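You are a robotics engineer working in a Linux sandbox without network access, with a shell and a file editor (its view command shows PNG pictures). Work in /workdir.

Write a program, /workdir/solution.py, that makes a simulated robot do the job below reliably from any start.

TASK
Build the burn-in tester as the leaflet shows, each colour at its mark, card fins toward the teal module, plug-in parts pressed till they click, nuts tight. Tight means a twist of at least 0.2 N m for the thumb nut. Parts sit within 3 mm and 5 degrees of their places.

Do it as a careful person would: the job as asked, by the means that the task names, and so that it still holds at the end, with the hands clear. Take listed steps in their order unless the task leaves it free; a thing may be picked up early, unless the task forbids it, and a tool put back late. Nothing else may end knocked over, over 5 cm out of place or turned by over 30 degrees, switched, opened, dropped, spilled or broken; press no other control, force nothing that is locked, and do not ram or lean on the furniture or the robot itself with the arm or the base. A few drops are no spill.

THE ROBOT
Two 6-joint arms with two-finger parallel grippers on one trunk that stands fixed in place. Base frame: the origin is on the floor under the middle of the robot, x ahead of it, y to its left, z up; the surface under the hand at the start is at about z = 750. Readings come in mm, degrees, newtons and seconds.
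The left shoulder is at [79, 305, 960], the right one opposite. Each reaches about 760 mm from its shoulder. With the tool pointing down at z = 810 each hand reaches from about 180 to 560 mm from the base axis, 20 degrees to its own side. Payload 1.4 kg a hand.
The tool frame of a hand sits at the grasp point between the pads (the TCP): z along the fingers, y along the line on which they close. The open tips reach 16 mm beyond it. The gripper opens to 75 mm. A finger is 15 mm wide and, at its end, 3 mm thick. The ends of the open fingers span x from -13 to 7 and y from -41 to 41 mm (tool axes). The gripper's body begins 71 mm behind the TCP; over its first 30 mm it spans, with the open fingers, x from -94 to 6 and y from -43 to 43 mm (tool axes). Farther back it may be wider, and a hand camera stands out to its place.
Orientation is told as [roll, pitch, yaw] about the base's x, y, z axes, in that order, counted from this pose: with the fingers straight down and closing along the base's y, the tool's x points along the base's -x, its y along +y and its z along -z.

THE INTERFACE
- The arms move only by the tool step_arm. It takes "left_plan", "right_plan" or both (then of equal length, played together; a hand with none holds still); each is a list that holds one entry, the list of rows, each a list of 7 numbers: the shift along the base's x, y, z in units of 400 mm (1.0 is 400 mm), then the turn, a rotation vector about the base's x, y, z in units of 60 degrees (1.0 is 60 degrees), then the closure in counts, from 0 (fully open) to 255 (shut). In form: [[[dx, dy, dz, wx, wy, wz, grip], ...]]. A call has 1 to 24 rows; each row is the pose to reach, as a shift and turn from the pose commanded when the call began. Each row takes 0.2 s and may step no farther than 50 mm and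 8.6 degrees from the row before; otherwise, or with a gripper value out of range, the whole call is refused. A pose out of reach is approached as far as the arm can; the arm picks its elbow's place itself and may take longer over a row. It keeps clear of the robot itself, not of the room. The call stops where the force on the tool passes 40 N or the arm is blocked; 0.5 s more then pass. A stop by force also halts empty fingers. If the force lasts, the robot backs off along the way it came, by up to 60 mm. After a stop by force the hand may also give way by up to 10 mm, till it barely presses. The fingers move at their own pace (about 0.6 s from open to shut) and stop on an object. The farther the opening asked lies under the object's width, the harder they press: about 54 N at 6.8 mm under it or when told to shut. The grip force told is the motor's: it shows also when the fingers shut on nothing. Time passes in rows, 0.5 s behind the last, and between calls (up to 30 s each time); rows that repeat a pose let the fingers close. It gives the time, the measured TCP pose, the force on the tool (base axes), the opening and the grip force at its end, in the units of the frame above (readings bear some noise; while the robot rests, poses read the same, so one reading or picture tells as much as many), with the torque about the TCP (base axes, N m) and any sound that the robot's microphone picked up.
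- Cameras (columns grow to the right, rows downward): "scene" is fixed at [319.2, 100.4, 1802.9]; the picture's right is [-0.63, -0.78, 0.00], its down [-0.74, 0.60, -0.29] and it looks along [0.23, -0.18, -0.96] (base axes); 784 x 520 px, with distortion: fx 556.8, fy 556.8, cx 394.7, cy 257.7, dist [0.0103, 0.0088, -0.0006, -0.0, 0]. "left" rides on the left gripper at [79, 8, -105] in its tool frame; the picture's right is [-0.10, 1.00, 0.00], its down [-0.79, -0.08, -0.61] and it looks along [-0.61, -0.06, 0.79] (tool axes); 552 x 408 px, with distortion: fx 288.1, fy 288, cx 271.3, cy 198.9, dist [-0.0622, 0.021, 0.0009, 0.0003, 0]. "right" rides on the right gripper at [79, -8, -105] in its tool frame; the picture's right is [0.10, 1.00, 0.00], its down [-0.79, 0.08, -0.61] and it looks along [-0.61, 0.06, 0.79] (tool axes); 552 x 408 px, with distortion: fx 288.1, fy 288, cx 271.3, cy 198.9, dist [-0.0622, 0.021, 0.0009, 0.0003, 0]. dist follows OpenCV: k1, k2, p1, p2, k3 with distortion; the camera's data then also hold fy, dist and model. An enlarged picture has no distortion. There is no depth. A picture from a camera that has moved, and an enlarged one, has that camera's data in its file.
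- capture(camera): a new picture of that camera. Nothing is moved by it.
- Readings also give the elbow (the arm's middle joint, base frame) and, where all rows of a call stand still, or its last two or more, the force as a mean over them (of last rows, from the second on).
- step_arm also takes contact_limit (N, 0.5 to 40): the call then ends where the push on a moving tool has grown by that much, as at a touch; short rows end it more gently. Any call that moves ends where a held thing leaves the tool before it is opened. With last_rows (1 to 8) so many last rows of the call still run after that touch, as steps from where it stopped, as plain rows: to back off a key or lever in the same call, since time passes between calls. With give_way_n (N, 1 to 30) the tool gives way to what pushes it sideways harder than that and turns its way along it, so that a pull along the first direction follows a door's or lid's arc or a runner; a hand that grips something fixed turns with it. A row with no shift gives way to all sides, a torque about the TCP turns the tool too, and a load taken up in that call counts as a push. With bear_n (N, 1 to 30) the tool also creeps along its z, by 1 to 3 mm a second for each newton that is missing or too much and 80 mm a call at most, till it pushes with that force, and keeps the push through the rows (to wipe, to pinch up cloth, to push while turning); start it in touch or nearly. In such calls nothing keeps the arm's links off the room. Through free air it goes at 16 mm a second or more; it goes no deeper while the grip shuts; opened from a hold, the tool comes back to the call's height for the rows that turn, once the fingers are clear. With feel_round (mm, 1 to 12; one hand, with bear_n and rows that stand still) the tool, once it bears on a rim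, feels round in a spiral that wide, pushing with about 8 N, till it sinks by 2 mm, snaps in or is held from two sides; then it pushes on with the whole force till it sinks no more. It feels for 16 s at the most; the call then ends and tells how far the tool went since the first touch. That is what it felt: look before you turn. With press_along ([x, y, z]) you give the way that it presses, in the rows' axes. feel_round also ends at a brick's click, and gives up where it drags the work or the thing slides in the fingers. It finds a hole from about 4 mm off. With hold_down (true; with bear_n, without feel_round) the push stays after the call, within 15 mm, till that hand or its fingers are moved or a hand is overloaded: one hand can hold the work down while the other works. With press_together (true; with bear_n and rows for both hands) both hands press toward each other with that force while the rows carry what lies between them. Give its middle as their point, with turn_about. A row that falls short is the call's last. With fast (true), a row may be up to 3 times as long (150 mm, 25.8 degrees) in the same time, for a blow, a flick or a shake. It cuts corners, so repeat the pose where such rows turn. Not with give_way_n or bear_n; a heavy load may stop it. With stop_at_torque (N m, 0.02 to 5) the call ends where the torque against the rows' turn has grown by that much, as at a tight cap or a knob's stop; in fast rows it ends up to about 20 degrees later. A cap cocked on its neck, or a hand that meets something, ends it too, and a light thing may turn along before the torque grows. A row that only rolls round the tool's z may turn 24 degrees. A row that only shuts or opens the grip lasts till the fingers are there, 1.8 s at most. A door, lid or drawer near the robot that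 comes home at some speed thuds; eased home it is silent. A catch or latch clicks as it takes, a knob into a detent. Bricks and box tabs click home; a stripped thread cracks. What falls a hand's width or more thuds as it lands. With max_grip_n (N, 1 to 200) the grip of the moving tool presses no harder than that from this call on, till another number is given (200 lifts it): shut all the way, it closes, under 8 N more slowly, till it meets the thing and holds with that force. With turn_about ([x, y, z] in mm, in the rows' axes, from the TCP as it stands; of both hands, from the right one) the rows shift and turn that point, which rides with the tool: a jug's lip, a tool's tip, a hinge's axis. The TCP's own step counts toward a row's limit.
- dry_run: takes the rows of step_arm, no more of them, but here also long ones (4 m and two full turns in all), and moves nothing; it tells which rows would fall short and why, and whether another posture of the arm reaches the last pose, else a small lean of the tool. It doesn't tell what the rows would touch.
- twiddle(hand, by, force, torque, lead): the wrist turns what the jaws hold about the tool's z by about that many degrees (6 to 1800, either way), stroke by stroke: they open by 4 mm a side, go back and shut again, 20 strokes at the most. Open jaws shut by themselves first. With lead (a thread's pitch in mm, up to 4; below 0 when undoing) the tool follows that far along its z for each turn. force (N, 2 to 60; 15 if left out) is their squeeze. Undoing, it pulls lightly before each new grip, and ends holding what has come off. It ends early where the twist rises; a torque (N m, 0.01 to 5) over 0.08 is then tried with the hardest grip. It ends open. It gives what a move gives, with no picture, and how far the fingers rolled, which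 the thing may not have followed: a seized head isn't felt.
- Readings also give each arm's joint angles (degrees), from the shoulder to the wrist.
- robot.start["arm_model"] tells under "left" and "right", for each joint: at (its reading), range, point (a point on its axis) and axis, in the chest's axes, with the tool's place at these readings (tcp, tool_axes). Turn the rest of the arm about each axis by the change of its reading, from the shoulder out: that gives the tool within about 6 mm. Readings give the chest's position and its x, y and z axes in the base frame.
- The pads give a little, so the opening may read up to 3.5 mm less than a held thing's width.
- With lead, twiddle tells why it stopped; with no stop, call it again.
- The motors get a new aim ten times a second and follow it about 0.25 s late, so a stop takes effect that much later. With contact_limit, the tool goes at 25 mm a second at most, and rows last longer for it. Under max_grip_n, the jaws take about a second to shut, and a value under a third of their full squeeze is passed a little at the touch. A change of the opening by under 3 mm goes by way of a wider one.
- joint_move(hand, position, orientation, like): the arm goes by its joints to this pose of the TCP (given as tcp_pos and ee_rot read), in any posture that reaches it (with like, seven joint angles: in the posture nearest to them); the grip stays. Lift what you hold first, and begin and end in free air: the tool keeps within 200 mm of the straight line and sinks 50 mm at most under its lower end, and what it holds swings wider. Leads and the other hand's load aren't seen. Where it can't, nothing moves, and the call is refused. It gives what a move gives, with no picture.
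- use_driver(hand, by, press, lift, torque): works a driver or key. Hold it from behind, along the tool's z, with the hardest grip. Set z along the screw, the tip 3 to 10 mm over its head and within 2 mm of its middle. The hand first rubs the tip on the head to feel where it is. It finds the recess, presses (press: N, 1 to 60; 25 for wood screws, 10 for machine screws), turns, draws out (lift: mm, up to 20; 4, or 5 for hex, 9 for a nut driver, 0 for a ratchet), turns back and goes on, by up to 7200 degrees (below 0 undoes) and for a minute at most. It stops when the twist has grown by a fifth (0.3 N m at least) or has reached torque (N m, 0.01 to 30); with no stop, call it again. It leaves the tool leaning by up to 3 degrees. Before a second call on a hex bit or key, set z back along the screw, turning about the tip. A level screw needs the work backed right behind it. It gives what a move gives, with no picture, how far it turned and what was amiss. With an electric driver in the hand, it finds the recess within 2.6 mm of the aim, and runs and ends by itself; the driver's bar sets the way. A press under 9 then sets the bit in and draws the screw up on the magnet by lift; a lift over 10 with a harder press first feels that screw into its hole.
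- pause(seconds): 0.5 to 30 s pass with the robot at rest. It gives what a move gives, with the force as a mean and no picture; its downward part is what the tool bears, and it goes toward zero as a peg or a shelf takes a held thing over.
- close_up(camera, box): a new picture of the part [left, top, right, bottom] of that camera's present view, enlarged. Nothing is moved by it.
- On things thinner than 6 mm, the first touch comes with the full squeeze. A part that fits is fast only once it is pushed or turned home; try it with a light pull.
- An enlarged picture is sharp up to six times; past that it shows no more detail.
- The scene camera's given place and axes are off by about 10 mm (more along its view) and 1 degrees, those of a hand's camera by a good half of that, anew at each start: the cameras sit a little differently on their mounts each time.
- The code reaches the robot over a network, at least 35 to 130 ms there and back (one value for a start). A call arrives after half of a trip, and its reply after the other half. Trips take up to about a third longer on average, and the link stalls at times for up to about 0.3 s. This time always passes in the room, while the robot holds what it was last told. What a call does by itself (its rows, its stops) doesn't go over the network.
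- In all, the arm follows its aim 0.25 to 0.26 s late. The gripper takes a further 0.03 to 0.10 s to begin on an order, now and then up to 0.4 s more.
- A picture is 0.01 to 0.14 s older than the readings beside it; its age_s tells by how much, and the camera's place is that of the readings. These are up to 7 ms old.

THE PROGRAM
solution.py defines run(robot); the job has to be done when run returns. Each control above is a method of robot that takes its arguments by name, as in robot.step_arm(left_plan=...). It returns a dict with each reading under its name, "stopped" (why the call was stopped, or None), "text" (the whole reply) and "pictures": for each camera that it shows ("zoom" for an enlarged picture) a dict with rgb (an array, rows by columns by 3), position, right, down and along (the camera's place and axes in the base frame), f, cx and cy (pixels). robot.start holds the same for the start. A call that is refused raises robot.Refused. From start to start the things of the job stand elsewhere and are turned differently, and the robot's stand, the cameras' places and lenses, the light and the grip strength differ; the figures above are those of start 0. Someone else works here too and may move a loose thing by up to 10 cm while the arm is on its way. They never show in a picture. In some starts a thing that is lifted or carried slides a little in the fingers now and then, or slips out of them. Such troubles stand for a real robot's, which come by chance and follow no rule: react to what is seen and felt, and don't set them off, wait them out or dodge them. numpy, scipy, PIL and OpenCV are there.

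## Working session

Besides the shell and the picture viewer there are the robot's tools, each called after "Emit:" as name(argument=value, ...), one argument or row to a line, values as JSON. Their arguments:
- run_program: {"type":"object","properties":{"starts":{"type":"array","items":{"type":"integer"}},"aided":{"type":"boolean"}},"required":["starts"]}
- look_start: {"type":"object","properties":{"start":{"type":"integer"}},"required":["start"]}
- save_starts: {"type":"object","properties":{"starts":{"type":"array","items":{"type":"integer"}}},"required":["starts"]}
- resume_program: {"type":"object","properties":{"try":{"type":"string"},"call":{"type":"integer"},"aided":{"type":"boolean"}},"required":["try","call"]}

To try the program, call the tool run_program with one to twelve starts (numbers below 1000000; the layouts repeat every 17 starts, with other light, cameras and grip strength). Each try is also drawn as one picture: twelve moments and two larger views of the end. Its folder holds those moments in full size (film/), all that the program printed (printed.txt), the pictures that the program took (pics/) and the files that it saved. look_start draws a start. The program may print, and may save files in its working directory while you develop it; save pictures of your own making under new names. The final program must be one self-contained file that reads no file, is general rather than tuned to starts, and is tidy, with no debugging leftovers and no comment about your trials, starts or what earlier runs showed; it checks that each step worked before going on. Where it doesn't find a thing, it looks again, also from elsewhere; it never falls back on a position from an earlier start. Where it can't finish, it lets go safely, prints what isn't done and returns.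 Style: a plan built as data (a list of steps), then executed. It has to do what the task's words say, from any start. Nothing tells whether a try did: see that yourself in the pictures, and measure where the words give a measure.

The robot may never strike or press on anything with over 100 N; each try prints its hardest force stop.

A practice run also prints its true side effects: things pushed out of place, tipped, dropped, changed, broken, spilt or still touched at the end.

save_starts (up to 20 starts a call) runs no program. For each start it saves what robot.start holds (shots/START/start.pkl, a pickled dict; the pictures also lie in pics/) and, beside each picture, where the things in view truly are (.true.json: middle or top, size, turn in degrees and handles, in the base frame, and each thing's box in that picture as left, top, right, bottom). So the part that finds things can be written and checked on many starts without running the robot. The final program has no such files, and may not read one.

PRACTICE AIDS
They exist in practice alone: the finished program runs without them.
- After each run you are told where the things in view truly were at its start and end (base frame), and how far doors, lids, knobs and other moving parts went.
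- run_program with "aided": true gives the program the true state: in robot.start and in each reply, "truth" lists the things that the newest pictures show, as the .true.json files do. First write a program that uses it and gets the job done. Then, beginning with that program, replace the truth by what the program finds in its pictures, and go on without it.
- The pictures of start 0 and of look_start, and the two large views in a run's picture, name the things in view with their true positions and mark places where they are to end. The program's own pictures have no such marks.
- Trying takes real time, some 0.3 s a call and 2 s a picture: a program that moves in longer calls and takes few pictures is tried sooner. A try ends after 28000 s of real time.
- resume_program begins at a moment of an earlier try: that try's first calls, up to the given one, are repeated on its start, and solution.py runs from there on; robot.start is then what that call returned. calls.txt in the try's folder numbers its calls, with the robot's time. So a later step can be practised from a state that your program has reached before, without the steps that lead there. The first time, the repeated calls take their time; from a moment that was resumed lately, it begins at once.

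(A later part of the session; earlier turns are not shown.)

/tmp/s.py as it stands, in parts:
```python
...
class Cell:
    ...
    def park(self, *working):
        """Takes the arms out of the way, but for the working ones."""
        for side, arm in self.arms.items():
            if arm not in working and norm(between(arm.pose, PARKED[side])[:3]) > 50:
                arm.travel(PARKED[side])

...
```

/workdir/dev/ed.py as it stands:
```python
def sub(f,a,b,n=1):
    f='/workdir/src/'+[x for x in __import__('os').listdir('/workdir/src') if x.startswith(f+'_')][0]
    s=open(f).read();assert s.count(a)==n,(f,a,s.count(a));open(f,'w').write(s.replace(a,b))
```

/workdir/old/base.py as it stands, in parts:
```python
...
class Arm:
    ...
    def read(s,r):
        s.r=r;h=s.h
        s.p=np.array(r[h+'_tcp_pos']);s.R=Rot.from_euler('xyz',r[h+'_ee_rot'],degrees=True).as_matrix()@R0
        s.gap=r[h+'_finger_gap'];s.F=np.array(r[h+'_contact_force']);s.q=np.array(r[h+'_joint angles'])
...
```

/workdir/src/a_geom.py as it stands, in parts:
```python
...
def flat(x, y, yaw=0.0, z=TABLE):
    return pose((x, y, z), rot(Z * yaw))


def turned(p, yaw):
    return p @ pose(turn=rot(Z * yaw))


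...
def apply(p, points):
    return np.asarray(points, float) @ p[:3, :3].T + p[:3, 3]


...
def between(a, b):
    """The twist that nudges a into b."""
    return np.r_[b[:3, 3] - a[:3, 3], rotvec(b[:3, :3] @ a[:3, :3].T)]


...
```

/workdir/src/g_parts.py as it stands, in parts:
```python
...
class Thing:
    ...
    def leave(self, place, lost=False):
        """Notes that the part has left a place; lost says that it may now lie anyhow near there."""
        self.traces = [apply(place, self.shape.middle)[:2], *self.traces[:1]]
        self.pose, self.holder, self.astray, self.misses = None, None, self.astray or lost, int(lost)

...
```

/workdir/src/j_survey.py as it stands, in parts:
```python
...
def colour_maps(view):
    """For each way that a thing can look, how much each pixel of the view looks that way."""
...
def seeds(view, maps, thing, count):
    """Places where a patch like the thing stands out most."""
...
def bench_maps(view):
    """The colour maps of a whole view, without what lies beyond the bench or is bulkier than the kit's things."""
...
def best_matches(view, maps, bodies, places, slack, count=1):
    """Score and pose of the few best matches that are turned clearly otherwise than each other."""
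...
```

```bash
cd /workdir; cat src/k_skills.py; cat /tmp/b3.py
```

```text
# ---------------------------------------------------------------- taking and moving things

RESTING = (4, 4, 1.2, 0.4, 0.4, 3)


def inspect(cell, arm, thing):
    """Measures a resting thing with the hand camera; its holder and its neighbours there follow."""
    play_room = (1, 1, 1, 2.5, 2.5, 2.5) if thing.astray else np.multiply((0, 0, 0, 2, 1, 0), thing.loose)
    for margin, doubt in ((16, 1), (45, 3)):
        view = arm.look(thing.corners(margin))
        covariance = scatter(np.multiply(RESTING, (doubt, doubt, 1, 1, 1, doubt))) + scatter(play_room, thing.pose)
        fit = search_shape([view], thing.shape, thing.pose, covariance, cell.bodies(thing))
        log('inspect', thing.name, arm.side, fit.share, fit.count, between(thing.pose, fit.pose))
        keep('inspect ' + thing.name, view, arm, bodies=[(thing.shape, fit.pose)], guess=thing.pose, others=cell.bodies(thing))
        if fit.share > 0.45:
            place = thing.settled(fit.pose, 6 if thing.astray else 30)
            if thing.holder:
                cell.put(thing.holder, shifted(thing.holder.pose, place[:3, 3] - thing.pose[:3, 3]))
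            cell.put(thing, place)
            return
    raise Trouble(f'the {thing.name} is not where it was')


def approach(cell, thing, grasp):
    """Brings the hand before the thing and measures it from there."""
    arm = grasp.arm
    cell.park(arm)
    arm.opening = grasp.opening
    arm.travel(thing.pose @ grasp.pose @ pose(-Z * STANDOFF))
    before = thing.pose
    inspect(cell, arm, thing)
    if norm(between(before, thing.pose) * (1, 1, 0, 0, 0, 1)) > 12 * max(1, thing.misses):
        raise Trouble(f'the {thing.name} has moved')


def take_hold(cell, thing, grasp):
    arm = grasp.arm
    approach(cell, thing, grasp)
    goal = thing.pose @ grasp.pose
    for back in (30, 20):
        arm.move(goal @ pose(-Z * (back + 10)), goal @ pose(-Z * back), stride=12)
    arm.move(goal, stride=7, free=not grasp.rough)
    log(' at', between(goal, arm.pose), arm.force)
    if norm(between(goal, arm.pose)[:3] * (1, 1, not grasp.rough)) > 1.5:
        arm.settle(goal, 8 * goal[:3, 2], 1.5, 2)
    arm.grip(0, max_grip_n=200)
    if 1 < arm.gap - grasp.width < 5:  # the fingertips have met the holder
        log(' too low', between(goal, arm.pose), arm.gap)
        arm.grip(grasp.opening)
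        arm.settle(shifted(goal, Z * 2), -Z * 5, 1.5, 2)
        arm.grip(0)
    log(' gripped', between(goal, arm.pose), arm.gap)
    if not arm.grips(grasp.width):
        raise Trouble(f'the fingers missed the {thing.name}')


def withdraw(arm, opening):
    """Opens the fingers and draws the hand back along them."""
    arm.grip(min(OPEN, opening))
    arm.move(arm.pose @ pose(-Z * 20), arm.eased(arm.pose @ pose(-Z * STANDOFF), 10), stride=14)


def pick(cell, part, grasp):
    """Takes the part and lifts it clear."""
    arm = grasp.arm
    part.misses += 1
    take_hold(cell, part, grasp)
    slide = (apply(inv(arm.pose) @ part.pose @ grasp.pose, PAD) - PAD) * (1, 0, 1)
    arm.held, arm.grasp = part, grasp
    arm.in_hand = arm.gripped = shifted(inv(grasp.level), slide)
    part.leave(part.pose)
    lifted = shifted(arm.pose, Z * 28)
    arm.move(lifted, stride=7, free=False)
    if grasp.cant:  # such a grip is less sure, so the part is brought nearer before it goes higher
        arm.move(shifted(lifted, 70 * arm.inward(lifted)), stride=20)
    log(' lifted', arm.gap)


def measure_held(cell, arm, view):
    """Finds how the part lies in the hand: as it was gripped or, if that fits far worse, as it has slid or turned."""
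    part, pads, guess = arm.held, arm.pose @ pose(PAD), arm.pose @ arm.gripped
    best = Fit(guess)
    for slide, sag, turn, tries in ((0.7, 1.2, 3 if part.astray else 0.4, 4), (2, 4, 0.4, 6), (2, 4, 6, 8)):
        covariance = scatter((slide, 0.3, slide, 0.6, turn, 0.6), guess, pads) + scatter((0, 0, sag, 0, 0, 0))
        fit = search_shape([view], part.shape, guess, covariance, cell.bodies(), 0.8, tries)
        log(' in hand' if slide < 1 else '  loose', fit.share, fit.count, between(arm.gripped, inv(arm.pose) @ fit.pose))
        if slide < 1 or (fit.share > 0.7 and fit.count > 1.3 * best.count):
            best = fit
        if best.share > (0.7 if slide < 1 else 0.5):
            break
    if best.share > 0.45:
        arm.in_hand = inv(arm.pose) @ best.pose
        if norm(between(guess, best.pose)) > 5:
            arm.gripped = arm.in_hand


def let_go(arm, spare):
    """Releases the part where it is."""
    part, part.pose = arm.held, arm.pose @ arm.in_hand
    arm.held = None
    withdraw(arm, arm.grasp.width + spare)


def set_down(cell, arm, place):
    """Puts the part in the hand on the table."""
    part, grasp = arm.held, arm.grasp
    goal = place @ grasp.level
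    arm.travel(shifted(goal, Z * 25), cell.bodies())
    arm.move(shifted(goal, Z * 8), shifted(goal, Z * 1), stride=5, free=False, force=-2 * Z)
    log(' set down', between(goal, arm.pose), arm.force, arm.gap)
    arm.relax()
    let_go(arm, grasp.opening - grasp.width)
    part.pose = part.grounded(part.settled(part.pose, 30))


def lay_aside(cell, arm):
    """Puts the part in the hand on a free spot of the table."""
    part, bodies = arm.held, cell.obstacles()
    lie = next(filter(arm.grasp.suits, part.lies), np.eye(4))
    for tried, places in enumerate(free_spots(cell, part, lie, arm.chain.base * (0, 0.8) + (400, 0))):
        for place in places:
            if best_grasp([arm.grasp], [Station(shifted(place, Z * 3), level=True)], bodies)[0] < arm.grasp.cost + 5 + tried:
                return set_down(cell, arm, place)
    raise Trouble(f'there is no room to lay down the {part.name}')


def drag(cell, nut, grasp):
    """Slips one finger under the rim of a nut that is too far off to be gripped, pinches it and draws it nearer."""
    arm = grasp.arm
    approach(cell, nut, grasp)
    goal, inward = nut.pose @ grasp.pose, arm.inward(nut.pose)
    back = goal[:3, 2] * (-1, -1, 0) / norm(goal[:2, 2])
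    arm.move(shifted(goal, 26 * back + 14 * Z), stride=10)
    arm.settle(shifted(goal, 12 * back + 6 * Z), -8 * back - 4 * Z, 2)
    log(' over', between(goal, arm.pose))
    arm.move(shifted(goal, 10 * back), stride=3, free=False, force=-1.5 * Z)
    log(' touch', between(goal, arm.pose), arm.force)
    for beyond in (3, 5.5, 8, 10.5):
        play({arm: arm.commands([shifted(goal, -beyond * back)], 2, bearing=-1.5 * Z)})
        log(' under', between(goal, arm.pose), arm.force)
        if between(goal, arm.pose)[:3] @ back < -0.5:
            break
    arm.grip(0, max_grip_n=20)
    log(' pinched', between(goal, arm.pose), arm.force, arm.gap)
    if arm.gap < grasp.width - 3.5:
        raise Trouble('the fingers missed the nut')
    end = shifted(goal, DRAG * inward)
    arm.move(shifted(goal, 8 * Z), shifted(end, 8 * Z), shifted(end, 3 * Z), stride=5, free=False)
    log(' drawn', between(end, arm.pose), arm.force, arm.gap)
    arm.grip(grasp.opening + 4)
    arm.move(shifted(end, 12 * back + 2 * Z), stride=3, free=False)
    withdraw(arm, grasp.opening + 4)
    cell.put(nut, shifted(nut.pose, DRAG * inward))


def make_room(cell):
    """Slides the fuse strip aside, by no more than it takes, where it narrows the chassis' way too much."""
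    strip = cell.of_kind('fuse strip')[0]
    start, least = strip.pose, find_lane(cell)[0]
    outward = Y * np.sign(start[1, 3] - cell.chassis.pose[1, 3])
    options = []
    for shift in range(10, 36, 5) if least < 6 else ():
        cell.put(strip, shifted(start, shift * outward))
        options.append((min(find_lane(cell)[0], 10) - shift / 100, shift))
    cell.put(strip, start)
    room, shift = max(options, default=(least, 0))
    log('lane', least, room, shift)
    stations = [Station(start), Station(shifted(start, shift * outward))]
    grasp = room > least + 2 and best_grasp(grasps_of(strip, cell.arms.values()), stations, cell.obstacles(strip, *cell.contents(strip)))[1]
    if grasp:
        take_hold(cell, strip, grasp)
        before = grasp.arm.pose
        grasp.arm.move(shifted(before, shift * outward), stride=5, free=False)
        grasp.arm.relax()
        cell.put(strip, grasp.arm.pose @ inv(before) @ strip.pose)
        withdraw(grasp.arm, grasp.opening)


def haul(cell):
    """Takes the chassis by both posts and draws it along the lane."""
    chassis, holds = cell.chassis, {}
    for arm, (x, y) in zip((cell.arms['left'], cell.arms['right']), POSTS):
        tool = arm.eased(chassis.pose @ pose((x, y, 68), aim(-10 * np.sign(y), 30)))
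        holds[arm], arm.opening = inv(chassis.pose) @ tool, 40
        if norm(holds[arm][:2, 3] - (x, y)) > 1:
            raise Trouble('the chassis is out of reach')
        arm.travel(tool @ pose(-Z * 45))
    if not all([cell.sight_chassis(arm, arm.look()) for arm in holds]):
        raise Trouble('the chassis is not where it was')

    def lead(way, **options):
        return move_together({arm: [place @ hold for place in way] for arm, hold in holds.items()}, **options)

    def hands_off():
        return np.mean([between(chassis.pose @ hold, arm.pose)[:3] for arm, hold in holds.items()], axis=0) * (1, 1, 0)

    way = find_lane(cell)[1]
    lead([chassis.pose], stride=15)
    for arm in holds:
        arm.opening = 0
    lead([chassis.pose], free=False)
    log('gaps', [arm.gap for arm in holds], hands_off())
    if not all(arm.grips(11) for arm in holds):
        raise Trouble('the fingers missed the posts')
    cell.loosen_chassis(6, 2)
    cell.put(chassis, way[-1])
    if lead(way, free=False):
        log('lag', hands_off(), [arm.force for arm in holds])
        lead(steps(way[-1], shifted(way[-1], -hands_off()), 3), free=False)
    play({arm: steps(arm.command, arm.strained(arm.reading, np.zeros(3)), 3) for arm in holds})
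    cell.put(chassis, shifted(chassis.pose, hands_off()))
    for arm in holds:
        arm.opening = 40
    play({arm: [arm.command] for arm in holds})
    move_together({arm: [arm.pose @ pose(-Z * 45)] for arm in holds})
    if not all([cell.sight_chassis(arm, arm.look()) for arm in holds]):
        raise Trouble('the chassis did not follow')
    log('chassis', between(flat(0, 0), chassis.pose))


def draw_near(cell):
    """Brings the chassis to where both hands can work on it upright."""
    if cell.chassis.pose[0, 3] > WORK_X + 10:
        make_room(cell)
        haul(cell)
        survey(cell)
    if cell.chassis.pose[0, 3] > WORK_X + 10:
        raise Trouble('the chassis is still too far off')


def fetch(cell, kind, paint, seat):
    """Gets a part for the seat into a hand that can fit it, by way of a nearer place if need be."""
    parts = [part for part in cell.of_kind(kind) if part.holder is not cell.chassis and paint in (None, part.paint)]
    arms = turning_arms(cell, seat) if kind == 'nut' else list(cell.arms.values())
    for _ in range(6):
        goal = Station(cell.chassis.pose @ seat, parts[0].entry + 25, 7, PRESSES[-1] * (kind not in ('bar', 'nut')))
        cost, grasp, part = min(((*best_grasp(grasps_of(part, arms), [Station(part.pose), goal], cell.obstacles(part)), part)
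                                 for part in parts), key=itemgetter(0))
        if grasp:
            log('== ', part.name, grasp.arm.side, grasp.width, grasp.tilt, cost)
            pick(cell, part, grasp)
            return grasp.arm
        parts.sort(key=lambda part: min(norm(part.pose[:2, 3] - arm.chain.base) for arm in cell.arms.values()))
        grasp, place = plan_staging(cell, parts[0], arms, goal)
        if grasp:
            log('== stage', parts[0].name, grasp.arm.side, grasp.tilt, grasp.cant, between(flat(0, 0), place))
            pick(cell, parts[0], grasp)
            set_down(cell, grasp.arm, place)
            continue
        grasp = kind == 'nut' and parts[0].pose[2, 2] > 0.99 and plan_dragging(cell, parts[0])
        if not grasp:
            break
        log('== drag', parts[0].name, grasp.arm.side, grasp.cant)
        drag(cell, parts[0], grasp)
    raise Trouble(f'no hand can bring a {kind} to its seat')
from h import *
import json
src=open('/tmp/b2.py').read();exec(src[src.index('def fake'):src.index('lib.keep')])
lib.keep=lambda *a,**k:0
if len(sys.argv)<3: lib.log=lambda *a:0
ims=[]
for s in eval(sys.argv[1]):
    V=views_of('034_start%d'%s);i=[k for k,v in enumerate(V) if v.tag=='whole for bar'][0];v=V[i]
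    c=pickle.load(open('/workdir/runs/034_start%d/ck_20.pkl'%s,'rb'));b=c.of_kind('bar')[0];b.leave(b.pose,True)
    j=[k for k in range(i) if V[k].tag=='inspect bar'][-1]
    Z_=[w for w in V[j:i] if w.tag.startswith('locate') and w.pose[2,3]>1300]
    if s in(22,26,29,31,36):
      for f in sorted(glob.glob('/workdir/runs/034_start%d/pics/*zoom.json'%s)):
        d=json.load(open(f));d['rgb']=cv2.imread(f[:-4]+'png')[...,::-1].copy();w=View(d)
        if w.pose[2,3]>1300: w.pose=c.scene.pose@inv(c.given_scene)@w.pose;Z_.append(w)
    fk=fake(v);used=[]
    def look(points=None):
        if points is None: return v
        mid=points.mean(0);ok=[w for w in Z_ if w.sees(w.project(mid+(points-mid)*.7)).mean()>.7]
        used.append(bool(ok));return max(ok,key=lambda w:w.f) if ok else fk(points)
    t=[q for w in views_of('034_start%d'%s,'examine bar')[:6] for q in (w.d.get('truth') or []) if 'ret' in q['name']][0]
    m,p=sight_flat(c,b,look);print(s,round(m,2),p is not None and between(flat(0,0),p),t['centre'],t['yaw']+90,used)
    if used[0] and p is not None: ims.append(cv2.resize(draw(look(apply(p,b.shape.corners)),[(b.shape,p)],1,1),(588,390),interpolation=cv2.INTER_AREA))
ims+=[ims[0]*0]*(-len(ims)%2);cv2.imwrite('/workdir/pics/m.png',np.vstack([np.hstack(ims[i:i+2]) for i in range(0,min(len(ims),6),2)]))
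```

```bash
cd /workdir; cat src/l_fit.py; cat dev/devbuild.py dev/build.py dev/h.py
```

```text
# ---------------------------------------------------------------- fitting parts

STROKE = 96  # the wrist turns a nut from this far on one side of its middle to as far on the other
LEAD = 0.66  # how far a nut comes down in one stroke
TIGHT = 0.38  # N m, with room for the friction in the reading


def offset_from(cell, arm, seat):
    """The twist from its seat to the part in the hand, in the chassis' axes."""
    return between(seat, inv(cell.chassis.pose) @ arm.pose @ arm.in_hand)


def over_seat(cell, arm, seat, height):
    """The tool's pose with the part in the hand so high over its seat."""
    return shifted(cell.chassis.pose @ seat @ inv(arm.in_hand), Z * height)


def view_held(cell, arm, seat, zoom):
    """One picture that shows how the part lies in the hand and where its seat is."""
    part, guess = arm.held, arm.pose @ arm.in_hand
    view = arm.look(np.r_[apply(guess, part.shape.corners), apply(cell.chassis.pose @ seat, CUBE * (45, 45, 5))], zoom)
    measure_held(cell, arm, view)
    found = cell.sight_chassis(arm, view)
    keep('held ' + part.name, view, arm, bodies=[(part.shape, arm.pose @ arm.in_hand), cell.chassis.body], guess=guess, others=cell.bodies(cell.chassis))
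    return found


def carry_over(cell, arm, seat):
    """Brings the part in the hand over its seat, with a look from afar first."""
    entry = arm.held.entry
    over = over_seat(cell, arm, seat, entry) @ pose(turn=rot(Y * max(0, arm.grasp.tilt - 24)))
    arm.travel(arm.raised(shifted(over, -80 * over[:3, 2] * (1, 1, 0))), cell.bodies())
    if not view_held(cell, arm, seat, 1.2):
        raise Trouble('the chassis is not where it was')
    arm.move(arm.raised(over_seat(cell, arm, seat, entry)), over_seat(cell, arm, seat, entry + 25), stride=25)


def likeliest(arm, missed):
    """Where a seat most likely is, given the offsets at which the part caught on its rim."""
    grid = np.mgrid[-4.8:4.9:0.4, -4.8:4.9:0.4, 0:1].reshape(3, -1).T
    depth = (arm.pose @ arm.camera)[:3, 2] * (1, 1, 0)
    chance = np.exp(-((grid ** 2).sum(1) - 0.55 * (grid @ depth / norm(depth)) ** 2) / 2.4)
    for miss in missed:
        chance *= 1 - 0.92 * np.exp(-(((grid - miss) ** 2).sum(1) / 1.1) ** 2)
    return grid[chance.argmax()]


def seek(cell, arm, seat, enter):
    """Tries the likeliest places round the seat in turn, till enter tells that the part has gone in."""
    carry_over(cell, arm, seat)
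    entry, missed = arm.held.entry, []
    while len(missed) < 12:
        arm.move(over_seat(cell, arm, seat, entry + 16), over_seat(cell, arm, seat, entry + 11), stride=10)
        view_held(cell, arm, seat, 2.2)
        wanted = likeliest(arm, missed)
        arm.settle(shifted(over_seat(cell, arm, seat, entry + 3), wanted), -Z * 6, 0.7)
        aside = offset_from(cell, arm, seat)[:3] * (1, 1, 0)
        log(' settled', wanted, offset_from(cell, arm, seat))
        if enter(cell, arm, shifted(seat, aside)):
            log(' hops', len(missed))
            return
        missed.append(aside)
        arm.move(shifted(arm.pose, Z * (entry + 8 - offset_from(cell, arm, seat)[2])), stride=6, free=False)
    raise Trouble(f'the {arm.held.name} does not go in')


def lower(cell, arm, seat):
    """Lowers the part into its guides; false if it catches on their rim."""
    entry = arm.held.entry
    if entry > 10:
        arm.move(over_seat(cell, arm, seat, entry - 5), stride=3, free=False, force=-3 * Z)
        log(' in', offset_from(cell, arm, seat), arm.force)
        if offset_from(cell, arm, seat)[2] > entry - 4.5:
            return False
    arm.move(over_seat(cell, arm, seat, 0), stride=3, free=False)
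    log(' down', offset_from(cell, arm, seat), arm.force, arm.clicks)
    return True


def plug_in(cell, arm, seat):
    """Lowers the part and presses it harder and harder; true once it clicks."""
    part, clicks = arm.held, arm.clicks
    if not lower(cell, arm, seat):
        return False
    start = arm.pose
    for force in PRESSES:
        if arm.clicks > clicks or not arm.push(-Z * force, start):
            break
        log(' press', offset_from(cell, arm, seat), arm.force, arm.clicks - clicks)
    arm.relax()
    cell.loosen_chassis(1.0, 0.3)
    if arm.clicks == clicks and part.kind == 'fan' and part.astray and offset_from(cell, arm, seat)[2] < 5:
        spin = part.spun(SIDE)
        arm.in_hand, arm.grasp.pose, arm.grasp.level = arm.in_hand @ spin, inv(spin) @ arm.grasp.pose, inv(spin) @ arm.grasp.level
        raise Trouble('the fan is down without a click, so it is tried on another of its edges')
    return arm.clicks > clicks


def lay_on(cell, arm, seat):
    """Lowers the bar over the studs; true once it lies on the posts."""
    if not lower(cell, arm, seat):
        return False
    arm.push(-Z * 4)
    arm.relax()
    log(' laid', offset_from(cell, arm, seat))
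    return offset_from(cell, arm, seat)[2] < 4


def stroke(cell, arm, seat, height, count=10):
    """The tool's poses through one stroke that turns a nut on its stud clockwise."""
    stud = cell.chassis.pose @ seat
    outward = stud[:2, 3] - arm.chain.base
    middle = np.degrees(np.arctan2(outward[1], outward[0]))
    nut = shifted(stud, Z * height)[:3, 3]
    hold = arm.in_hand[:3, 3] if arm.held else inv(Grasp(arm, KINDS['nut'].grips[0], 0, 0).pose)[:3, 3]
    return [pose(nut, aim(middle + yaw, 0)) @ pose(-hold) for yaw in np.linspace(STROKE, -STROKE, count + 1)]


def turning_arms(cell, seat):
    """The arms that can turn a nut on this stud, or else the one that comes nearest to it."""
    rooms = {arm: min(map(arm.room, stroke(cell, arm, seat, 15)[1:-1])) for arm in cell.arms.values()}
    return [arm for arm, room in rooms.items() if room >= min(25, max(rooms.values()))]


def start_thread(cell, arm, seat):
    """Turns the nut on the stud's end under a light push; true if it then withstands a pull."""
    entry = arm.held.entry
    path = stroke(cell, arm, seat, entry - 1, 24)
    arm.move(path[0], stride=3, free=False, force=-2 * Z)
    log(' on', offset_from(cell, arm, seat))
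    arm.roll(path[1:], 0, 7, -3 * Z)
    arm.relax()
    low = offset_from(cell, arm, seat)[2]
    arm.push(4 * Z)
    rise = offset_from(cell, arm, seat)[2] - low
    log(' turned', low, rise, arm.gap)
    arm.relax()
    if rise < 4 and low < entry - 1:
        return True
    arm.move(shifted(arm.pose, Z * 12), stride=6, free=False)
    arm.roll(stroke(cell, arm, seat, entry + 12)[::-1], 0, 12)
    return False


def check_fitted(cell, arm, part):
    """Looks at the chassis and a part on it; gives how far the part is from its seat, or None if it is not seen."""
    view = arm.look(part.corners(30), 2.2)
    cell.sight_chassis(arm, view)
    fit = search_shape([view], part.shape, part.pose, scatter((0.5, 0.5, 2, 2, 2, 1)), cell.bodies(part))
    log(' SEATED', part.name, fit.share, between(part.pose, fit.pose))
    keep('seated ' + part.name, view, arm, bodies=[(part.shape, fit.pose), cell.chassis.body], guess=part.pose, others=cell.bodies(cell.chassis, part))
    return between(part.pose, fit.pose) if fit.share > 0.35 else None


def fit_part(cell, kind, index):
    """Puts a part of the kind, and of the colour of the mark there, into its seat."""
    seat = pose(SEATS[kind][index])
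    if kind == 'card' and cell.marks['module'][0] == 'teal':
        seat = turned(seat, 180)
    arm = next((arm for arm in cell.arms.values() if arm.held), None)
    arm = arm or fetch(cell, kind, cell.marks[kind][index] if kind in cell.marks else None, seat)
    part, goal = arm.held, seat
    if kind == 'nut':
        goal = turned(seat, yaw_of(inv(cell.chassis.pose) @ stroke(cell, arm, seat, 0)[0] @ arm.in_hand))
    seek(cell, arm, goal, {'bar': lay_on, 'nut': start_thread}.get(kind, plug_in))
    let_go(arm, 11 if kind in ('bar', 'nut') else 7)
    part.holder, part.slot = cell.chassis, seat
    cell.put(cell.chassis, cell.chassis.pose)
    if kind != 'nut':
        check_fitted(cell, arm, part)
    report(cell, part)


def twist_home(arm):
    """Turns the gripped nut on in small steps with the hardest grip; true once it withstands the full twist."""
    arm.grip(0, max_grip_n=200)
    for _ in range(12):
        log('  twist', yaw_of(arm.pose @ pose(turn=DOWN)), arm.torque, arm.force, arm.gap)
        if arm.torque[2] >= TIGHT or arm.room(arm.pose) < 16:
            break
        arm.twist(max(-0.4, arm.torque[2] - TIGHT - 0.06))
    tight = arm.torque[2] >= TIGHT
    arm.twist(arm.torque[2])
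    log('  eased', yaw_of(arm.pose @ pose(turn=DOWN)), arm.torque, arm.force, arm.gap, say(arm))
    return tight


def tighten(cell, index):
    """Runs a nut that has caught its thread down, stroke by stroke, and tightens it."""
    seat = pose(SEATS['nut'][index])
    nut = min(cell.contents(cell.chassis), key=lambda part: norm(part.slot - seat))
    arm = min(turning_arms(cell, seat), key=lambda arm: norm(between(arm.pose, nut.pose)[:3]))
    cell.park(arm)
    arm.opening = 35
    arm.travel(arm.eased(stroke(cell, arm, seat, 35)[0]))
    if not cell.sight_chassis(arm, arm.look()):
        raise Trouble('the chassis is not where it was')
    arm.move(stroke(cell, arm, seat, 20)[0], stride=12)
    arm.settle(stroke(cell, arm, seat, 1)[0], -Z * 8, 1.2)
    for count in range(16):
        path = stroke(cell, arm, seat, 0.5)
        nut.strokes += 1
        free = arm.roll(path[1:], 0, 20 if nut.strokes < 9 else 6, max_grip_n=18, stop_at_torque=0.17)
        log(' stroke', count, between(path[-1], arm.pose), arm.gap, arm.stopped)
        if not arm.grips(24.5):
            raise Trouble('the fingers missed the nut')
        if not free and twist_home(arm):
            break
        done = np.argmin([norm(between(tool, arm.pose)) for tool in path])
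        arm.roll(path[max(done - 1, 0)::-1], 35, 20)
    else:
        raise Trouble('the nut does not get tight')
    withdraw(arm, 40)
    cell.loosen_chassis(2, 1)
    check_fitted(cell, arm, nut)
"""self-contained build with logging; optional argument: file with another run()"""
import glob,sys,re
src=''.join(open(f).read() for f in sorted(glob.glob('/workdir/src/*.py')))
lib=open('/workdir/dev/lib.py').read();h=open('/workdir/dev/h.py').read()
out=src+'\nimport os,re,pickle,sys,types\n'+open('/workdir/dev/devlog.py').read()+lib[lib.index('KEPT=[]'):lib.index('def dump')]+"def quiet(): _LOG[0]=open('log.txt','w')\n"
out+=h[h.index('class Proxy'):h.index('def checkpoint')]+'''
def checkpoint(c,name):
    m=sys.modules.setdefault('lib',types.ModuleType('lib'))
    for k,v in list(globals().items()):
        if isinstance(v,type) and v.__module__==__name__: v.__module__='lib';setattr(m,k,v)
    try: pickle.dump(c,open('ck_%s.pkl'%name,'wb'))
    except Exception as e: log('no checkpoint',e)
    log('CHECKPOINT',name,c.robot.n)
'''+h[h.index('def go('):h.index('class Dropper')]+'def run(robot): quiet();go(Cell(Proxy(robot)))\n'
open('/workdir/solution.py','w').write(out)
"""concatenates src into one file without the development calls"""
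import ast,glob,sys
src=''.join(open(f).read() for f in sorted(glob.glob('/workdir/src/*.py')))
drop=set()
for n in ast.walk(ast.parse(src)):
    if isinstance(n,ast.Expr) and isinstance(n.value,ast.Call) and getattr(n.value.func,'id','') in('log','keep','report'):
        drop|=set(range(n.lineno,n.end_lineno+1))
out=''.join(l for i,l in enumerate(src.splitlines(True),1) if i not in drop)
while '\n\n\n\n' in out: out=out.replace('\n\n\n\n','\n\n\n')
ast.parse(out);open(sys.argv[1] if len(sys.argv)>1 else '/workdir/solution.py','w').write(out);print(len(out.splitlines()),'lines')
from lib import *
import lib,os,re
from lib import _time,_T0
class Proxy:
    """counts calls, writes every call to trace.txt"""
    def __init__(s,robot,n=0): s.r=robot;s.n=n;s.start=robot.start;s.Refused=robot.Refused;s.f=open('trace.txt','w');s.last=robot.start;s.truth=robot.start.get('truth')
    def __getattr__(s,name):
        if name.startswith('__'): raise AttributeError(name)
        def call(**kw):
            s.n+=1
            if _time.time()-_T0>CAP[0]: raise TimeoutError
            o={k:(v if not k.endswith('_plan') else '%d rows to %s'%(len(v[0]),np.round(np.array(v[0][-1])*(400,400,400,60,60,60,1),1).tolist())) for k,v in kw.items()}
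            try: r=getattr(s.r,name)(**kw)
            except Exception as e: s.f.write('%d %s %s REFUSED %s\n'%(s.n,name,o,e));s.f.flush();raise
            t=' | '.join(l for l in r.get('text','').split('\n') if not re.match(r'(left_|right_|chest|time|truth|left joints|right joints|stops so far)',l) and 'centre' not in l)
            h='left' if 'left_plan' in kw or kw.get('hand')=='left' else 'right'
            if h+'_tcp_pos' in r and name not in('capture','close_up'): t='t%.1f %s %s F%s T%s g%s/%s '%(r['time'],r[h+'_tcp_pos'],r[h+'_ee_rot'],r[h+'_contact_force'],r[h+'_torque'],r[h+'_finger_gap'],r[h+'_finger_force'])+t;s.last=r
            else: t=''
            if r.get('truth'): s.truth=r['truth']
            s.f.write('%d %s %s -> %s\n'%(s.n,name,o,t[:700]));s.f.flush();return r
        return call
    def __reduce__(s): return (int,(s.n,))
def checkpoint(c,name):
    pickle.dump(c,open('ck_%s.pkl'%name,'wb'));log('CHECKPOINT',name,c.robot.n)
def restore(robot,run,name):
    c=pickle.load(open('/workdir/runs/%s/ck_%s.pkl'%(run,name),'rb'));c.robot=Proxy(robot,c.robot)
    for a in c.arms.values(): a.robot=c.robot
    for p,q in zip(c.things,make_kit()):
        for k in('grips','entry','turns','tilts','cue','lies','rescues','twins','core','loose'): setattr(p,k,getattr(q,k))
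        for k in('astray','traces','misses'): p.__dict__.setdefault(k,getattr(q,k))
    return c
def go(c,first=0,last=99,skip=(),most=0):
    plan=make_plan()[:last];bad=0
    for n,step in list(enumerate(plan))[first:]:
        if n in skip: continue
        log('#### STEP',n,step.title);checkpoint(c,str(n))
        try: ok=carry_out(c,step)
        except TimeoutError: print('TIME CAP',n,step.title);return
        if not ok:
            checkpoint(c,'fail%d'%n);give_up(c);print('NOT DONE',n,step.title);bad+=1
            if bad>most or n<4: return
    print('done')
class Dropper(Proxy):
    """practice only: opens the fingers for a moment after so many rows"""
    side=None
    def step_arm(s,**kw):
        k=s.side and s.side+'_plan'
        if k in kw:
            rows=[list(r) for r in kw[k][0]]
            if s.rows<len(rows):
                i=s.rows;rows=rows[:i+3]+[list(rows[min(i+2,len(rows)-1)]) for _ in range(4)];rows=rows[:24]
                for r in rows[i:i+2]: r[6]=s.open
                s.side=None;log('DROP at row',i);r=dict(Proxy.__getattr__(s,'step_arm')(**{**kw,k:[rows]}))
                s.cell.arms[k[:-5]].take(r);r['stopped']='the held thing left the tool';return r
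            s.rows-=len(rows)
        return Proxy.__getattr__(s,'step_arm')(**kw)
def arm_drop(c,arm,rows): r=c.robot;r.cell=c;r.side=arm.side;r.rows=rows;r.open=255*(1-min(75,arm.gap+9)/75)
def drop_plan(c,wanted):
    """wanted: {(kind, nth pick of the kind): rows after the grip}"""
    old=lib.take_hold;count={}
    def take(cell,thing,grasp):
        old(cell,thing,grasp);n=count[thing.kind]=count.get(thing.kind,0)+1
        if (thing.kind,n) in wanted: arm_drop(cell,grasp.arm,wanted[thing.kind,n])
    lib.take_hold=take
```

```bash
cd /workdir; cat > /tmp/e.py <<'E'
from ed import sub
sub('j','''        part.leave(part.pose, lost=True)
    for look in chain''','''        part.leave(part.pose, lost=True)
    cell.park()
    for look in chain''')
E
dev/py /tmp/e.py; dev/py /tmp/b3.py 29, v 2>&1 | tail -20; cat src/f_arm.py
```

```text
29 0.0 False [611.0, -396.0, 754.0] -6.0 [True, True, True]
Traceback (most recent call last):
  File "/tmp/b3.py", line 24, in <module>
    ims+=[ims[0]*0]*(-len(ims)%2);cv2.imwrite('/workdir/pics/m.png',np.vstack([np.hstack(ims[i:i+2]) for i in range(0,min(len(ims),6),2)]))
          ~~~^^^
IndexError: list index out of range


# ---------------------------------------------------------------- one arm

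BASE, OFFSETS, MOUNT, SLACK = slice(0, 6), slice(6, 12), slice(12, 18), slice(18, 24)
SAFE_HEIGHT = TABLE + 122
STAND = (190.0, 880.0)  # a hand and its camera have to be farther ahead or higher than this
SILL = (245.0, 105.0)  # nearer than this, a hand has to keep so far from the wall, where a window sill stands out
STRIDE = 38.0
FRICTION = np.array([0.17, 0.35, 0.27, 0.25, 0.28, 0.22])  # degrees by which a moving joint trails its command
BIAS = np.array([4, 4, 4, 1, 1, 1])  # the most by which the hand is taken to sag from its command
STIFFNESS = np.array([1400, 1400, 1400, 180, 180, 180])  # N mm per degree
ERROR_SPREAD = np.r_[3, 3, 4, 0.2, 0.2, 0.2, 1, 2, 3, 4, 4, 4, 2, 2, 2, 0.8, 0.8, 0.8, 0.8, 0.8, 0.8, 0.15, 0.15, 0.15]


class Trouble(Exception):
    """A step did not work out."""


class Arm:
    """One arm and its camera. Its pose is that of the real fingers: the reading plus the estimated errors."""

    def __init__(self, robot, side):
        self.robot, self.side = robot, side
        self.chain = Chain(robot.start['arm_model'][side], np.array([0, 0, 960.0]))
        self.errors = np.zeros(len(ERROR_SPREAD))
        self.travelled, self.clicks, self.barred = 0.0, 0, []
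        self.adrift = False  # after a call was cut short, the commanded pose is only roughly known
        self.reading = None
        self.take(robot.start)
        self.command, self.aimed, (self.lead, self.bias), self.wall = self.reading, self.reading, np.zeros((2, 6)), -np.inf
        self.opening, self.held, self.grasp, self.gripped, self.in_hand = self.gap, None, None, None, None
        self.lens = View(robot.start['pictures'][side])
        self.given_camera = inv(self.reading) @ self.lens.pose
        self.camera = self.given_camera

    def take(self, reply):
        turn = Rotation.from_euler('xyz', reply[self.side + '_ee_rot'], degrees=True).as_matrix()
        before, self.reading = self.reading, pose(reply[self.side + '_tcp_pos'], turn @ DOWN)
        if before is not None:
            self.travelled += norm(between(before, self.reading) * (1, 1, 1, 3, 3, 3))
        self.gap = reply[self.side + '_finger_gap']
        self.force = np.array(reply[self.side + '_contact_force'])
        self.torque = np.array(reply[self.side + '_torque'])
        self.text = reply.get('text', '')
        self.stopped = reply.get('stopped')
        self.clicks += 'snap' in self.text

    def _base(self):
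        return nudged(pose((*self.chain.base, 960)), self.errors[BASE]) @ pose((*-self.chain.base, -960))

    def _bent(self, tool, offsets):
        angles = self.chain.inverse(tool)[0]
        return self.chain.forward(angles + offsets)[0] @ inv(self.chain.forward(angles)[0]) @ tool

    def real(self, reading):
        tool = self._base() @ self._bent(reading, self.errors[OFFSETS]) @ nudged(np.eye(4), self.errors[MOUNT])
        return nudged(tool, self.errors[SLACK])

    def nominal(self, tool):
        """The pose that a faultless arm would have at the joint angles of this real pose."""
        return inv(self._base()) @ nudged(tool, -self.errors[SLACK]) @ inv(nudged(np.eye(4), self.errors[MOUNT]))

    def reading_for(self, tool):
        return self._bent(self.nominal(tool), -self.errors[OFFSETS])

    @property
    def pose(self):
        return self.real(self.reading)

    def room(self, tool):
        """How far the pose is from the limits of the arm's stretch and joints, from the robot's body and from the wall."""
        angles, room = self.chain.inverse(self.nominal(tool))
        if room < 0:
            return room
        angles = angles - self.errors[OFFSETS]
        reading, joints, _ = self.chain.forward(angles)
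        bulk = apply(reading, (*HAND_BOUNDS[:2], self.given_camera[:3, 3]))
        body = min(2 * (bulk[:, [0, 2]] - STAND).max(1).min(), np.linalg.norm(bulk - joints[1], axis=1).min() - 80)
        hand = apply(tool, HAND_BOUNDS)[:, :2] - (0, self.wall)
        aside = min(joints[2:, 1].min() - 50 - self.wall, hand[:, 1].min(), (hand - SILL).max(1).min())
        return min(room, self.chain.margin(angles), body, aside)

    def outlines(self):
        """Convex pieces that hold the hand and the arm's links."""
        joints = self.chain.forward(self.chain.inverse(self.reading)[0])[1]
        return [apply(self.pose, gripper_points(self.gap, self.camera)),
                *((joints[link, None] + 48 * CUBE).reshape(-1, 3) for link in ([1, 2], [2, 3], [3, 5]))]

    def sensitivity(self, point):
        """How the hand's pose, taken about a point, changes with each of the errors."""
        tool, angles = self.pose, self.chain.inverse(self.reading)[0] + self.errors[OFFSETS]
        return np.hstack([lever(pose((*self.chain.base, 960)), point), self.chain.jacobian(angles, point),
                          lever(tool, point), lever(pose(tool[:3, 3]), point)])

    def commands(self, path, stride, turn=7.0, bearing=(0, 0, 0)):
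        """Poses to command that lead through the path in spite of the joints' friction, bearing with a force."""
        self.aimed, before, commands = self.reading, self.chain.inverse(self.reading)[0], []
        for goal in map(self.reading_for, path):
            twist = between(self.aimed, goal)
            count = max(1, int(np.ceil(max(norm(twist[:3]) / stride, norm(twist[3:]) / turn))))
            for row in steps(self.aimed, goal, count):
                angles = self.chain.inverse(row)[0]
                self.lead, before = np.clip(self.lead + 2 * (angles - before), -FRICTION, FRICTION), angles
                commands.append(self.strained(row, bearing))
            self.aimed = goal
        return commands

    def strained(self, reading, force):
        """The command under which the soft joints, held at the reading, bear on the pads with the force."""
        levers = self.chain.jacobian(self.chain.inverse(reading)[0], apply(reading, PAD))[:3]
        return nudged(self._bent(reading, self.lead + np.degrees(levers.T @ force) / STIFFNESS), self.bias)

    def learn_bias(self):
        """Takes the miss of a move through free air into later commands; a large one is put down to the commanded pose."""
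        miss = between(self.reading, self.aimed)
        bias = self.bias + 0.6 * miss
        if self.adrift or (np.abs(bias) > BIAS).any():
            log('  resync', self.side, miss, self.bias)
            self.bias, self.adrift = np.zeros(6), False
            self.command = self.strained(self.reading, np.zeros(3))
        else:
            log('  miss', self.side, miss, self.bias)
            self.bias = bias

    def encode(self, commands):
        closure = float(np.clip(255 * (1 - self.opening / OPEN), 0, 255))
        return [[[*map(float, between(self.command, c) / (400, 400, 400, 60, 60, 60)), closure] for c in commands]]

    def move(self, *path, stride=STRIDE, free=True, force=None, **options):
        """Follows the path in straight lines and ends bearing with the force; false if cut short."""
        if force is None:
            return move_together({self: path}, stride, free, **options)
        commands = self.commands(path, stride)
        return play({self: commands + steps(commands[-1], self.strained(self.reading_for(path[-1]), force), 2)}, **options)

    def push(self, force, goal=None):
        reading = self.reading if goal is None else self.reading_for(goal)
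        rows = steps(self.command, self.strained(reading, force), 3)
        done = play({self: rows})
        if not done and not self.stopped:
            self.command = rows[1]
        return done

    def twist(self, torque):
        """Adds so much torque about the upright, in N m, to what the hand bears with."""
        axes = self.chain.jacobian(self.chain.inverse(self.command)[0])[5]
        return play({self: steps(self.command, self._bent(self.command, 1000 * torque * axes / STIFFNESS), 2)})

    def roll(self, path, opening, turn, bearing=(0, 0, 0), **options):
        """Opens or shuts the fingers, then follows a path that mainly turns, by so many degrees a row."""
        self.opening = opening
        return play({self: [self.command, *self.commands(path, STRIDE, turn + 2, bearing)]}, fast=turn > 7, **options)

    def relax(self):
        """Takes the strain off the hand where it is."""
        self.lead = np.zeros(6)
        self.push(np.zeros(3))

    def grip(self, opening, **options):
        self.opening = opening
        return play({self: [self.command]}, **options)

    def grips(self, width):
        return -3.5 < self.gap - width < 1.5

    def check_held(self):
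        if self.held and not self.grips(self.grasp.width):
            part, self.held = self.held, None
            part.leave(self.pose @ self.in_hand, lost=True)
            raise Trouble(f'the {part.name} slipped out of the fingers')

    def sweep(self, start, goal):
        """Poses from start to goal that swing round the shoulder with evenly turning wrist joints."""
        ends = np.array([self.chain.polar(p) for p in (start, goal)])
        change, twist = ends[1] - ends[0], between(start, goal)
        count = 1 + int(max(norm(twist[:3]) / 33, norm(twist[3:]) / 6, np.abs(change[3:]).max() / 7))
        return [self.chain.from_polar(ends[0] + change * (k + 1) / count) for k in range(count)]

    def inward(self, place):
        """The level direction from a place toward the shoulder."""
        return np.r_[self.chain.base - place[:2, 3], 0] / norm(self.chain.base - place[:2, 3])

    def eased(self, tool, room=12):
        """The pose tipped, or else drawn in or out, as little as it takes to lie well within reach."""
        inward = self.inward(tool)
        for draw in sorted(range(195, -121, -15), key=abs):
            for tip in sorted(range(-30, 31, 2), key=abs):
                eased = nudged(tool, np.r_[draw * inward, tip * np.cross(Z, inward)])
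                if self.room(eased) >= room:
                    return eased
        return tool

    def raised(self, tool, over=None):
        """The pose lifted till the hand and what it holds clear everything on the bench, or else the bodies given."""
        points = gripper_points(max(self.opening, self.gap), self.camera)
        if self.held:
            points = np.r_[points, apply(self.in_hand, self.held.shape.points[::5])]
        eased = tool
        for _ in range(3):
            placed = apply(eased, points)
            lift = ((SAFE_HEIGHT if over is None else skyline(placed, over)) - placed[:, 2]).max()
            tool = shifted(tool, Z * max(0.0, lift))
            eased = self.eased(tool)
        return eased

    def travel(self, goal, over=None):
        """Up, across and down to the goal; no higher than it takes if the bodies to pass over are given."""
        for last_try in (False, True):
            start, end = self.raised(self.pose, over), self.raised(goal, over)
            across = [self.raised(tool if over is None else shifted(tool, -Z * 100), over) for tool in self.sweep(start, end)]
            if self.move(start, *across[:-1], end, goal):
                break
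            if self.stopped or last_try:
                self.barred.append(goal)
                raise Trouble(f'the {self.side} arm was stopped on its way')
        if norm(between(self.pose, goal)[:3]) > 6:
            self.move(goal)

    def settle(self, goal, way, within=0.8, tries=3):
        """Arrives at the goal in short steps along the way, and again from there if it misses."""
        for _ in range(tries):
            self.move(shifted(goal, -way), shifted(goal, -way / 2), stride=10)
            self.move(goal)
            if norm(between(self.pose, goal)[:3] * (1, 1, 0.4)) < within:
                break

    def look(self, points=None, zoom=3.0):
        """A picture from the hand camera, enlarged round the points, with the gripper blanked out."""
        if points is None:
            picture = self.robot.capture(camera=self.side)['pictures'][self.side]
        else:
            self.lens.pose = self.pose @ self.camera
            picture = enlarge(self.robot, self.side, self.lens, points, zoom)
        view = View(picture)
        self.reading = view.pose @ inv(self.given_camera)
        view.pose, view.gap = self.camera, self.gap
        view.blank(gripper_outlines(self.gap))
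        view.pose = self.pose @ self.camera
        return view

    def find_fingers(self):
        """Measures where the camera sits by the fingers' outline at two openings; true if it matched."""
        views, self.camera = [], self.given_camera
        for opening in (40.0, OPEN):
            self.grip(opening)
            view = self.look(apply(self.pose, [(6, y, z) for y in (-62, 62) for z in (-25, 30)]))
            view.pose, view.blind = self.given_camera, view.blind * 0
            views.insert(0, view)
        fits = [fit_shape(views[::turn], Fingers, np.eye(4), scatter((10, 10, 10, 0.4, 0.3, 0.4)), (), 60, (12, 8, 5, 3, 2),
                          pose(depth * self.given_camera[:3, 2])) for turn in (1, -1) for depth in (0, -10, 10, -20, 20)]
        best = max(fits, key=lambda fit: fit.share)
        self.camera = inv(best.pose) @ self.given_camera
        log(self.side, 'fingers', best.share, between(np.eye(4), best.pose))
        return best.share > 0.7


def play(commands, **options):
    """Sends each arm's commands, all arms together; false if a call was cut short."""
    rows = {arm: [] for arm in commands}
    for arm, poses in commands.items():
        for last, goal in zip([arm.command, *poses], poses):
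            twist = between(last, goal)
            count = 1 + int(max(norm(twist[:3]) / 48, norm(twist[3:]) / 8.3) / (3 if options.get('fast') else 1))
            rows[arm] += steps(last, goal, count)
    count = max(map(len, rows.values()))
    for first in range(0, count, 24):
        parts = {arm: (r + r[-1:] * (count - len(r)))[first:first + 24] for arm, r in rows.items()}
        reply = next(iter(rows)).robot.step_arm(**{arm.side + '_plan': arm.encode(p) for arm, p in parts.items()}, **options)
        short = bool(reply['stopped']) or 'out of reach' in reply['text']
        for arm, part in parts.items():
            arm.take(reply)
            arm.command = part[-1]
            if short:
                arm.command, arm.bias, arm.adrift = arm.reading, np.zeros(6), True
            arm.check_held()
        if short:
            return False
    return True


def move_together(paths, stride=STRIDE, free=True, **options):
    """Leads each arm through its path; free says that nothing is touched on the way."""
    arrived = play({arm: arm.commands(path, stride) for arm, path in paths.items()}, **options)
    for arm in paths if arrived and free else ():
        arm.learn_bias()
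    return arrived


def enlarge(robot, camera, whole, points, zoom):
    """A close-up of the camera's whole view that holds the points, enlarged by zoom at the most."""
    size, pixels = whole.size, whole.project(points)
    low, high = np.clip(pixels.min(0), 0, size), np.clip(pixels.max(0), 0, size)
    half = size * np.clip(((high - low) / size).max(), 1 / zoom, 1) / 2
    middle = np.clip((low + high) / 2, half, size - half)
    return robot.close_up(camera=camera, box=[int(v) for v in (*(middle - half), *(middle + half))])['pictures']['zoom']
```

```bash
cd /workdir; cat > /tmp/b4.py <<'E'
exec(open('/tmp/b3.py').read().split('    t=[q for')[0].replace("eval(sys.argv[1])","[29]").replace("if len(sys.argv)<3: lib.log=lambda *a:0",""))
maps=bench_maps(v)
print(b.traces, seeds(v,maps,b,9))
bodies=[(b.shape,np.eye(4))]
yaws=np.arange(-84,90,12)
opts=[best_matches(v,maps,bodies,[flat(*s,y) for y in yaws],80)[0] for s in seeds(v,maps,b,9)+b.traces]
for sc,p in sorted(opts,key=itemgetter(0),reverse=True): print(round(sc,2),between(flat(0,0),p))
sc,p=max(opts,key=itemgetter(0))
cl=look(apply(p,b.shape.middle+CUBE*((b.shape.high-b.shape.low)/2+25)))
for sc,q in best_matches(cl,colour_maps(cl),bodies,[turned(p,y) for y in yaws/3],12,3): print(sc,between(flat(0,0),q))
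m=colour_maps(cl)
cv2.imwrite('/workdir/pics/m.png',np.hstack([cl.rgb[...,::-1],cv2.cvtColor((m['grey']*255).astype(np.uint8),cv2.COLOR_GRAY2BGR)])[::1])
E
dev/py /tmp/b4.py 2>&1 | tail -22
```

```text
[array([ 646.51, -404.5 ])] [array([ 600.71, -462.86]), array([ 613.96, -338.57]), array([ 608.29, -403.92]), array([ 605.14, -434.34]), array([501.  , 137.57]), array([ 610.71, -376.99]), array([333.16,  41.4 ]), array([647.65, 149.26]), array([ 348.79, -195.53])]
0.64 [ 608.32 -403.72    0.      0.      0.    -12.  ]
0.63 [ 607.57 -407.29    0.      0.      0.    -12.  ]
0.63 [ 607.6  -407.09    0.      0.      0.    -12.  ]
0.63 [ 607.02 -404.93    0.      0.      0.    -12.  ]
0.63 [ 606.33 -405.08    0.      0.      0.    -12.  ]
0.62 [ 607.55 -407.43    0.      0.      0.    -12.  ]
0.31 [368.28  78.95   0.     0.     0.   -48.  ]
0.3 [463.98 134.16   0.     0.     0.   -84.  ]
0.29 [698.91  88.78   0.     0.     0.   -84.  ]
0.29 [ 269.51 -215.01    0.      0.      0.    -12.  ]
0.32401046582630705 [ 614.01 -390.44    0.      0.      0.    -40.  ]
0.3042420319148473 [ 591.9  -398.81    0.      0.      0.      8.  ]
```

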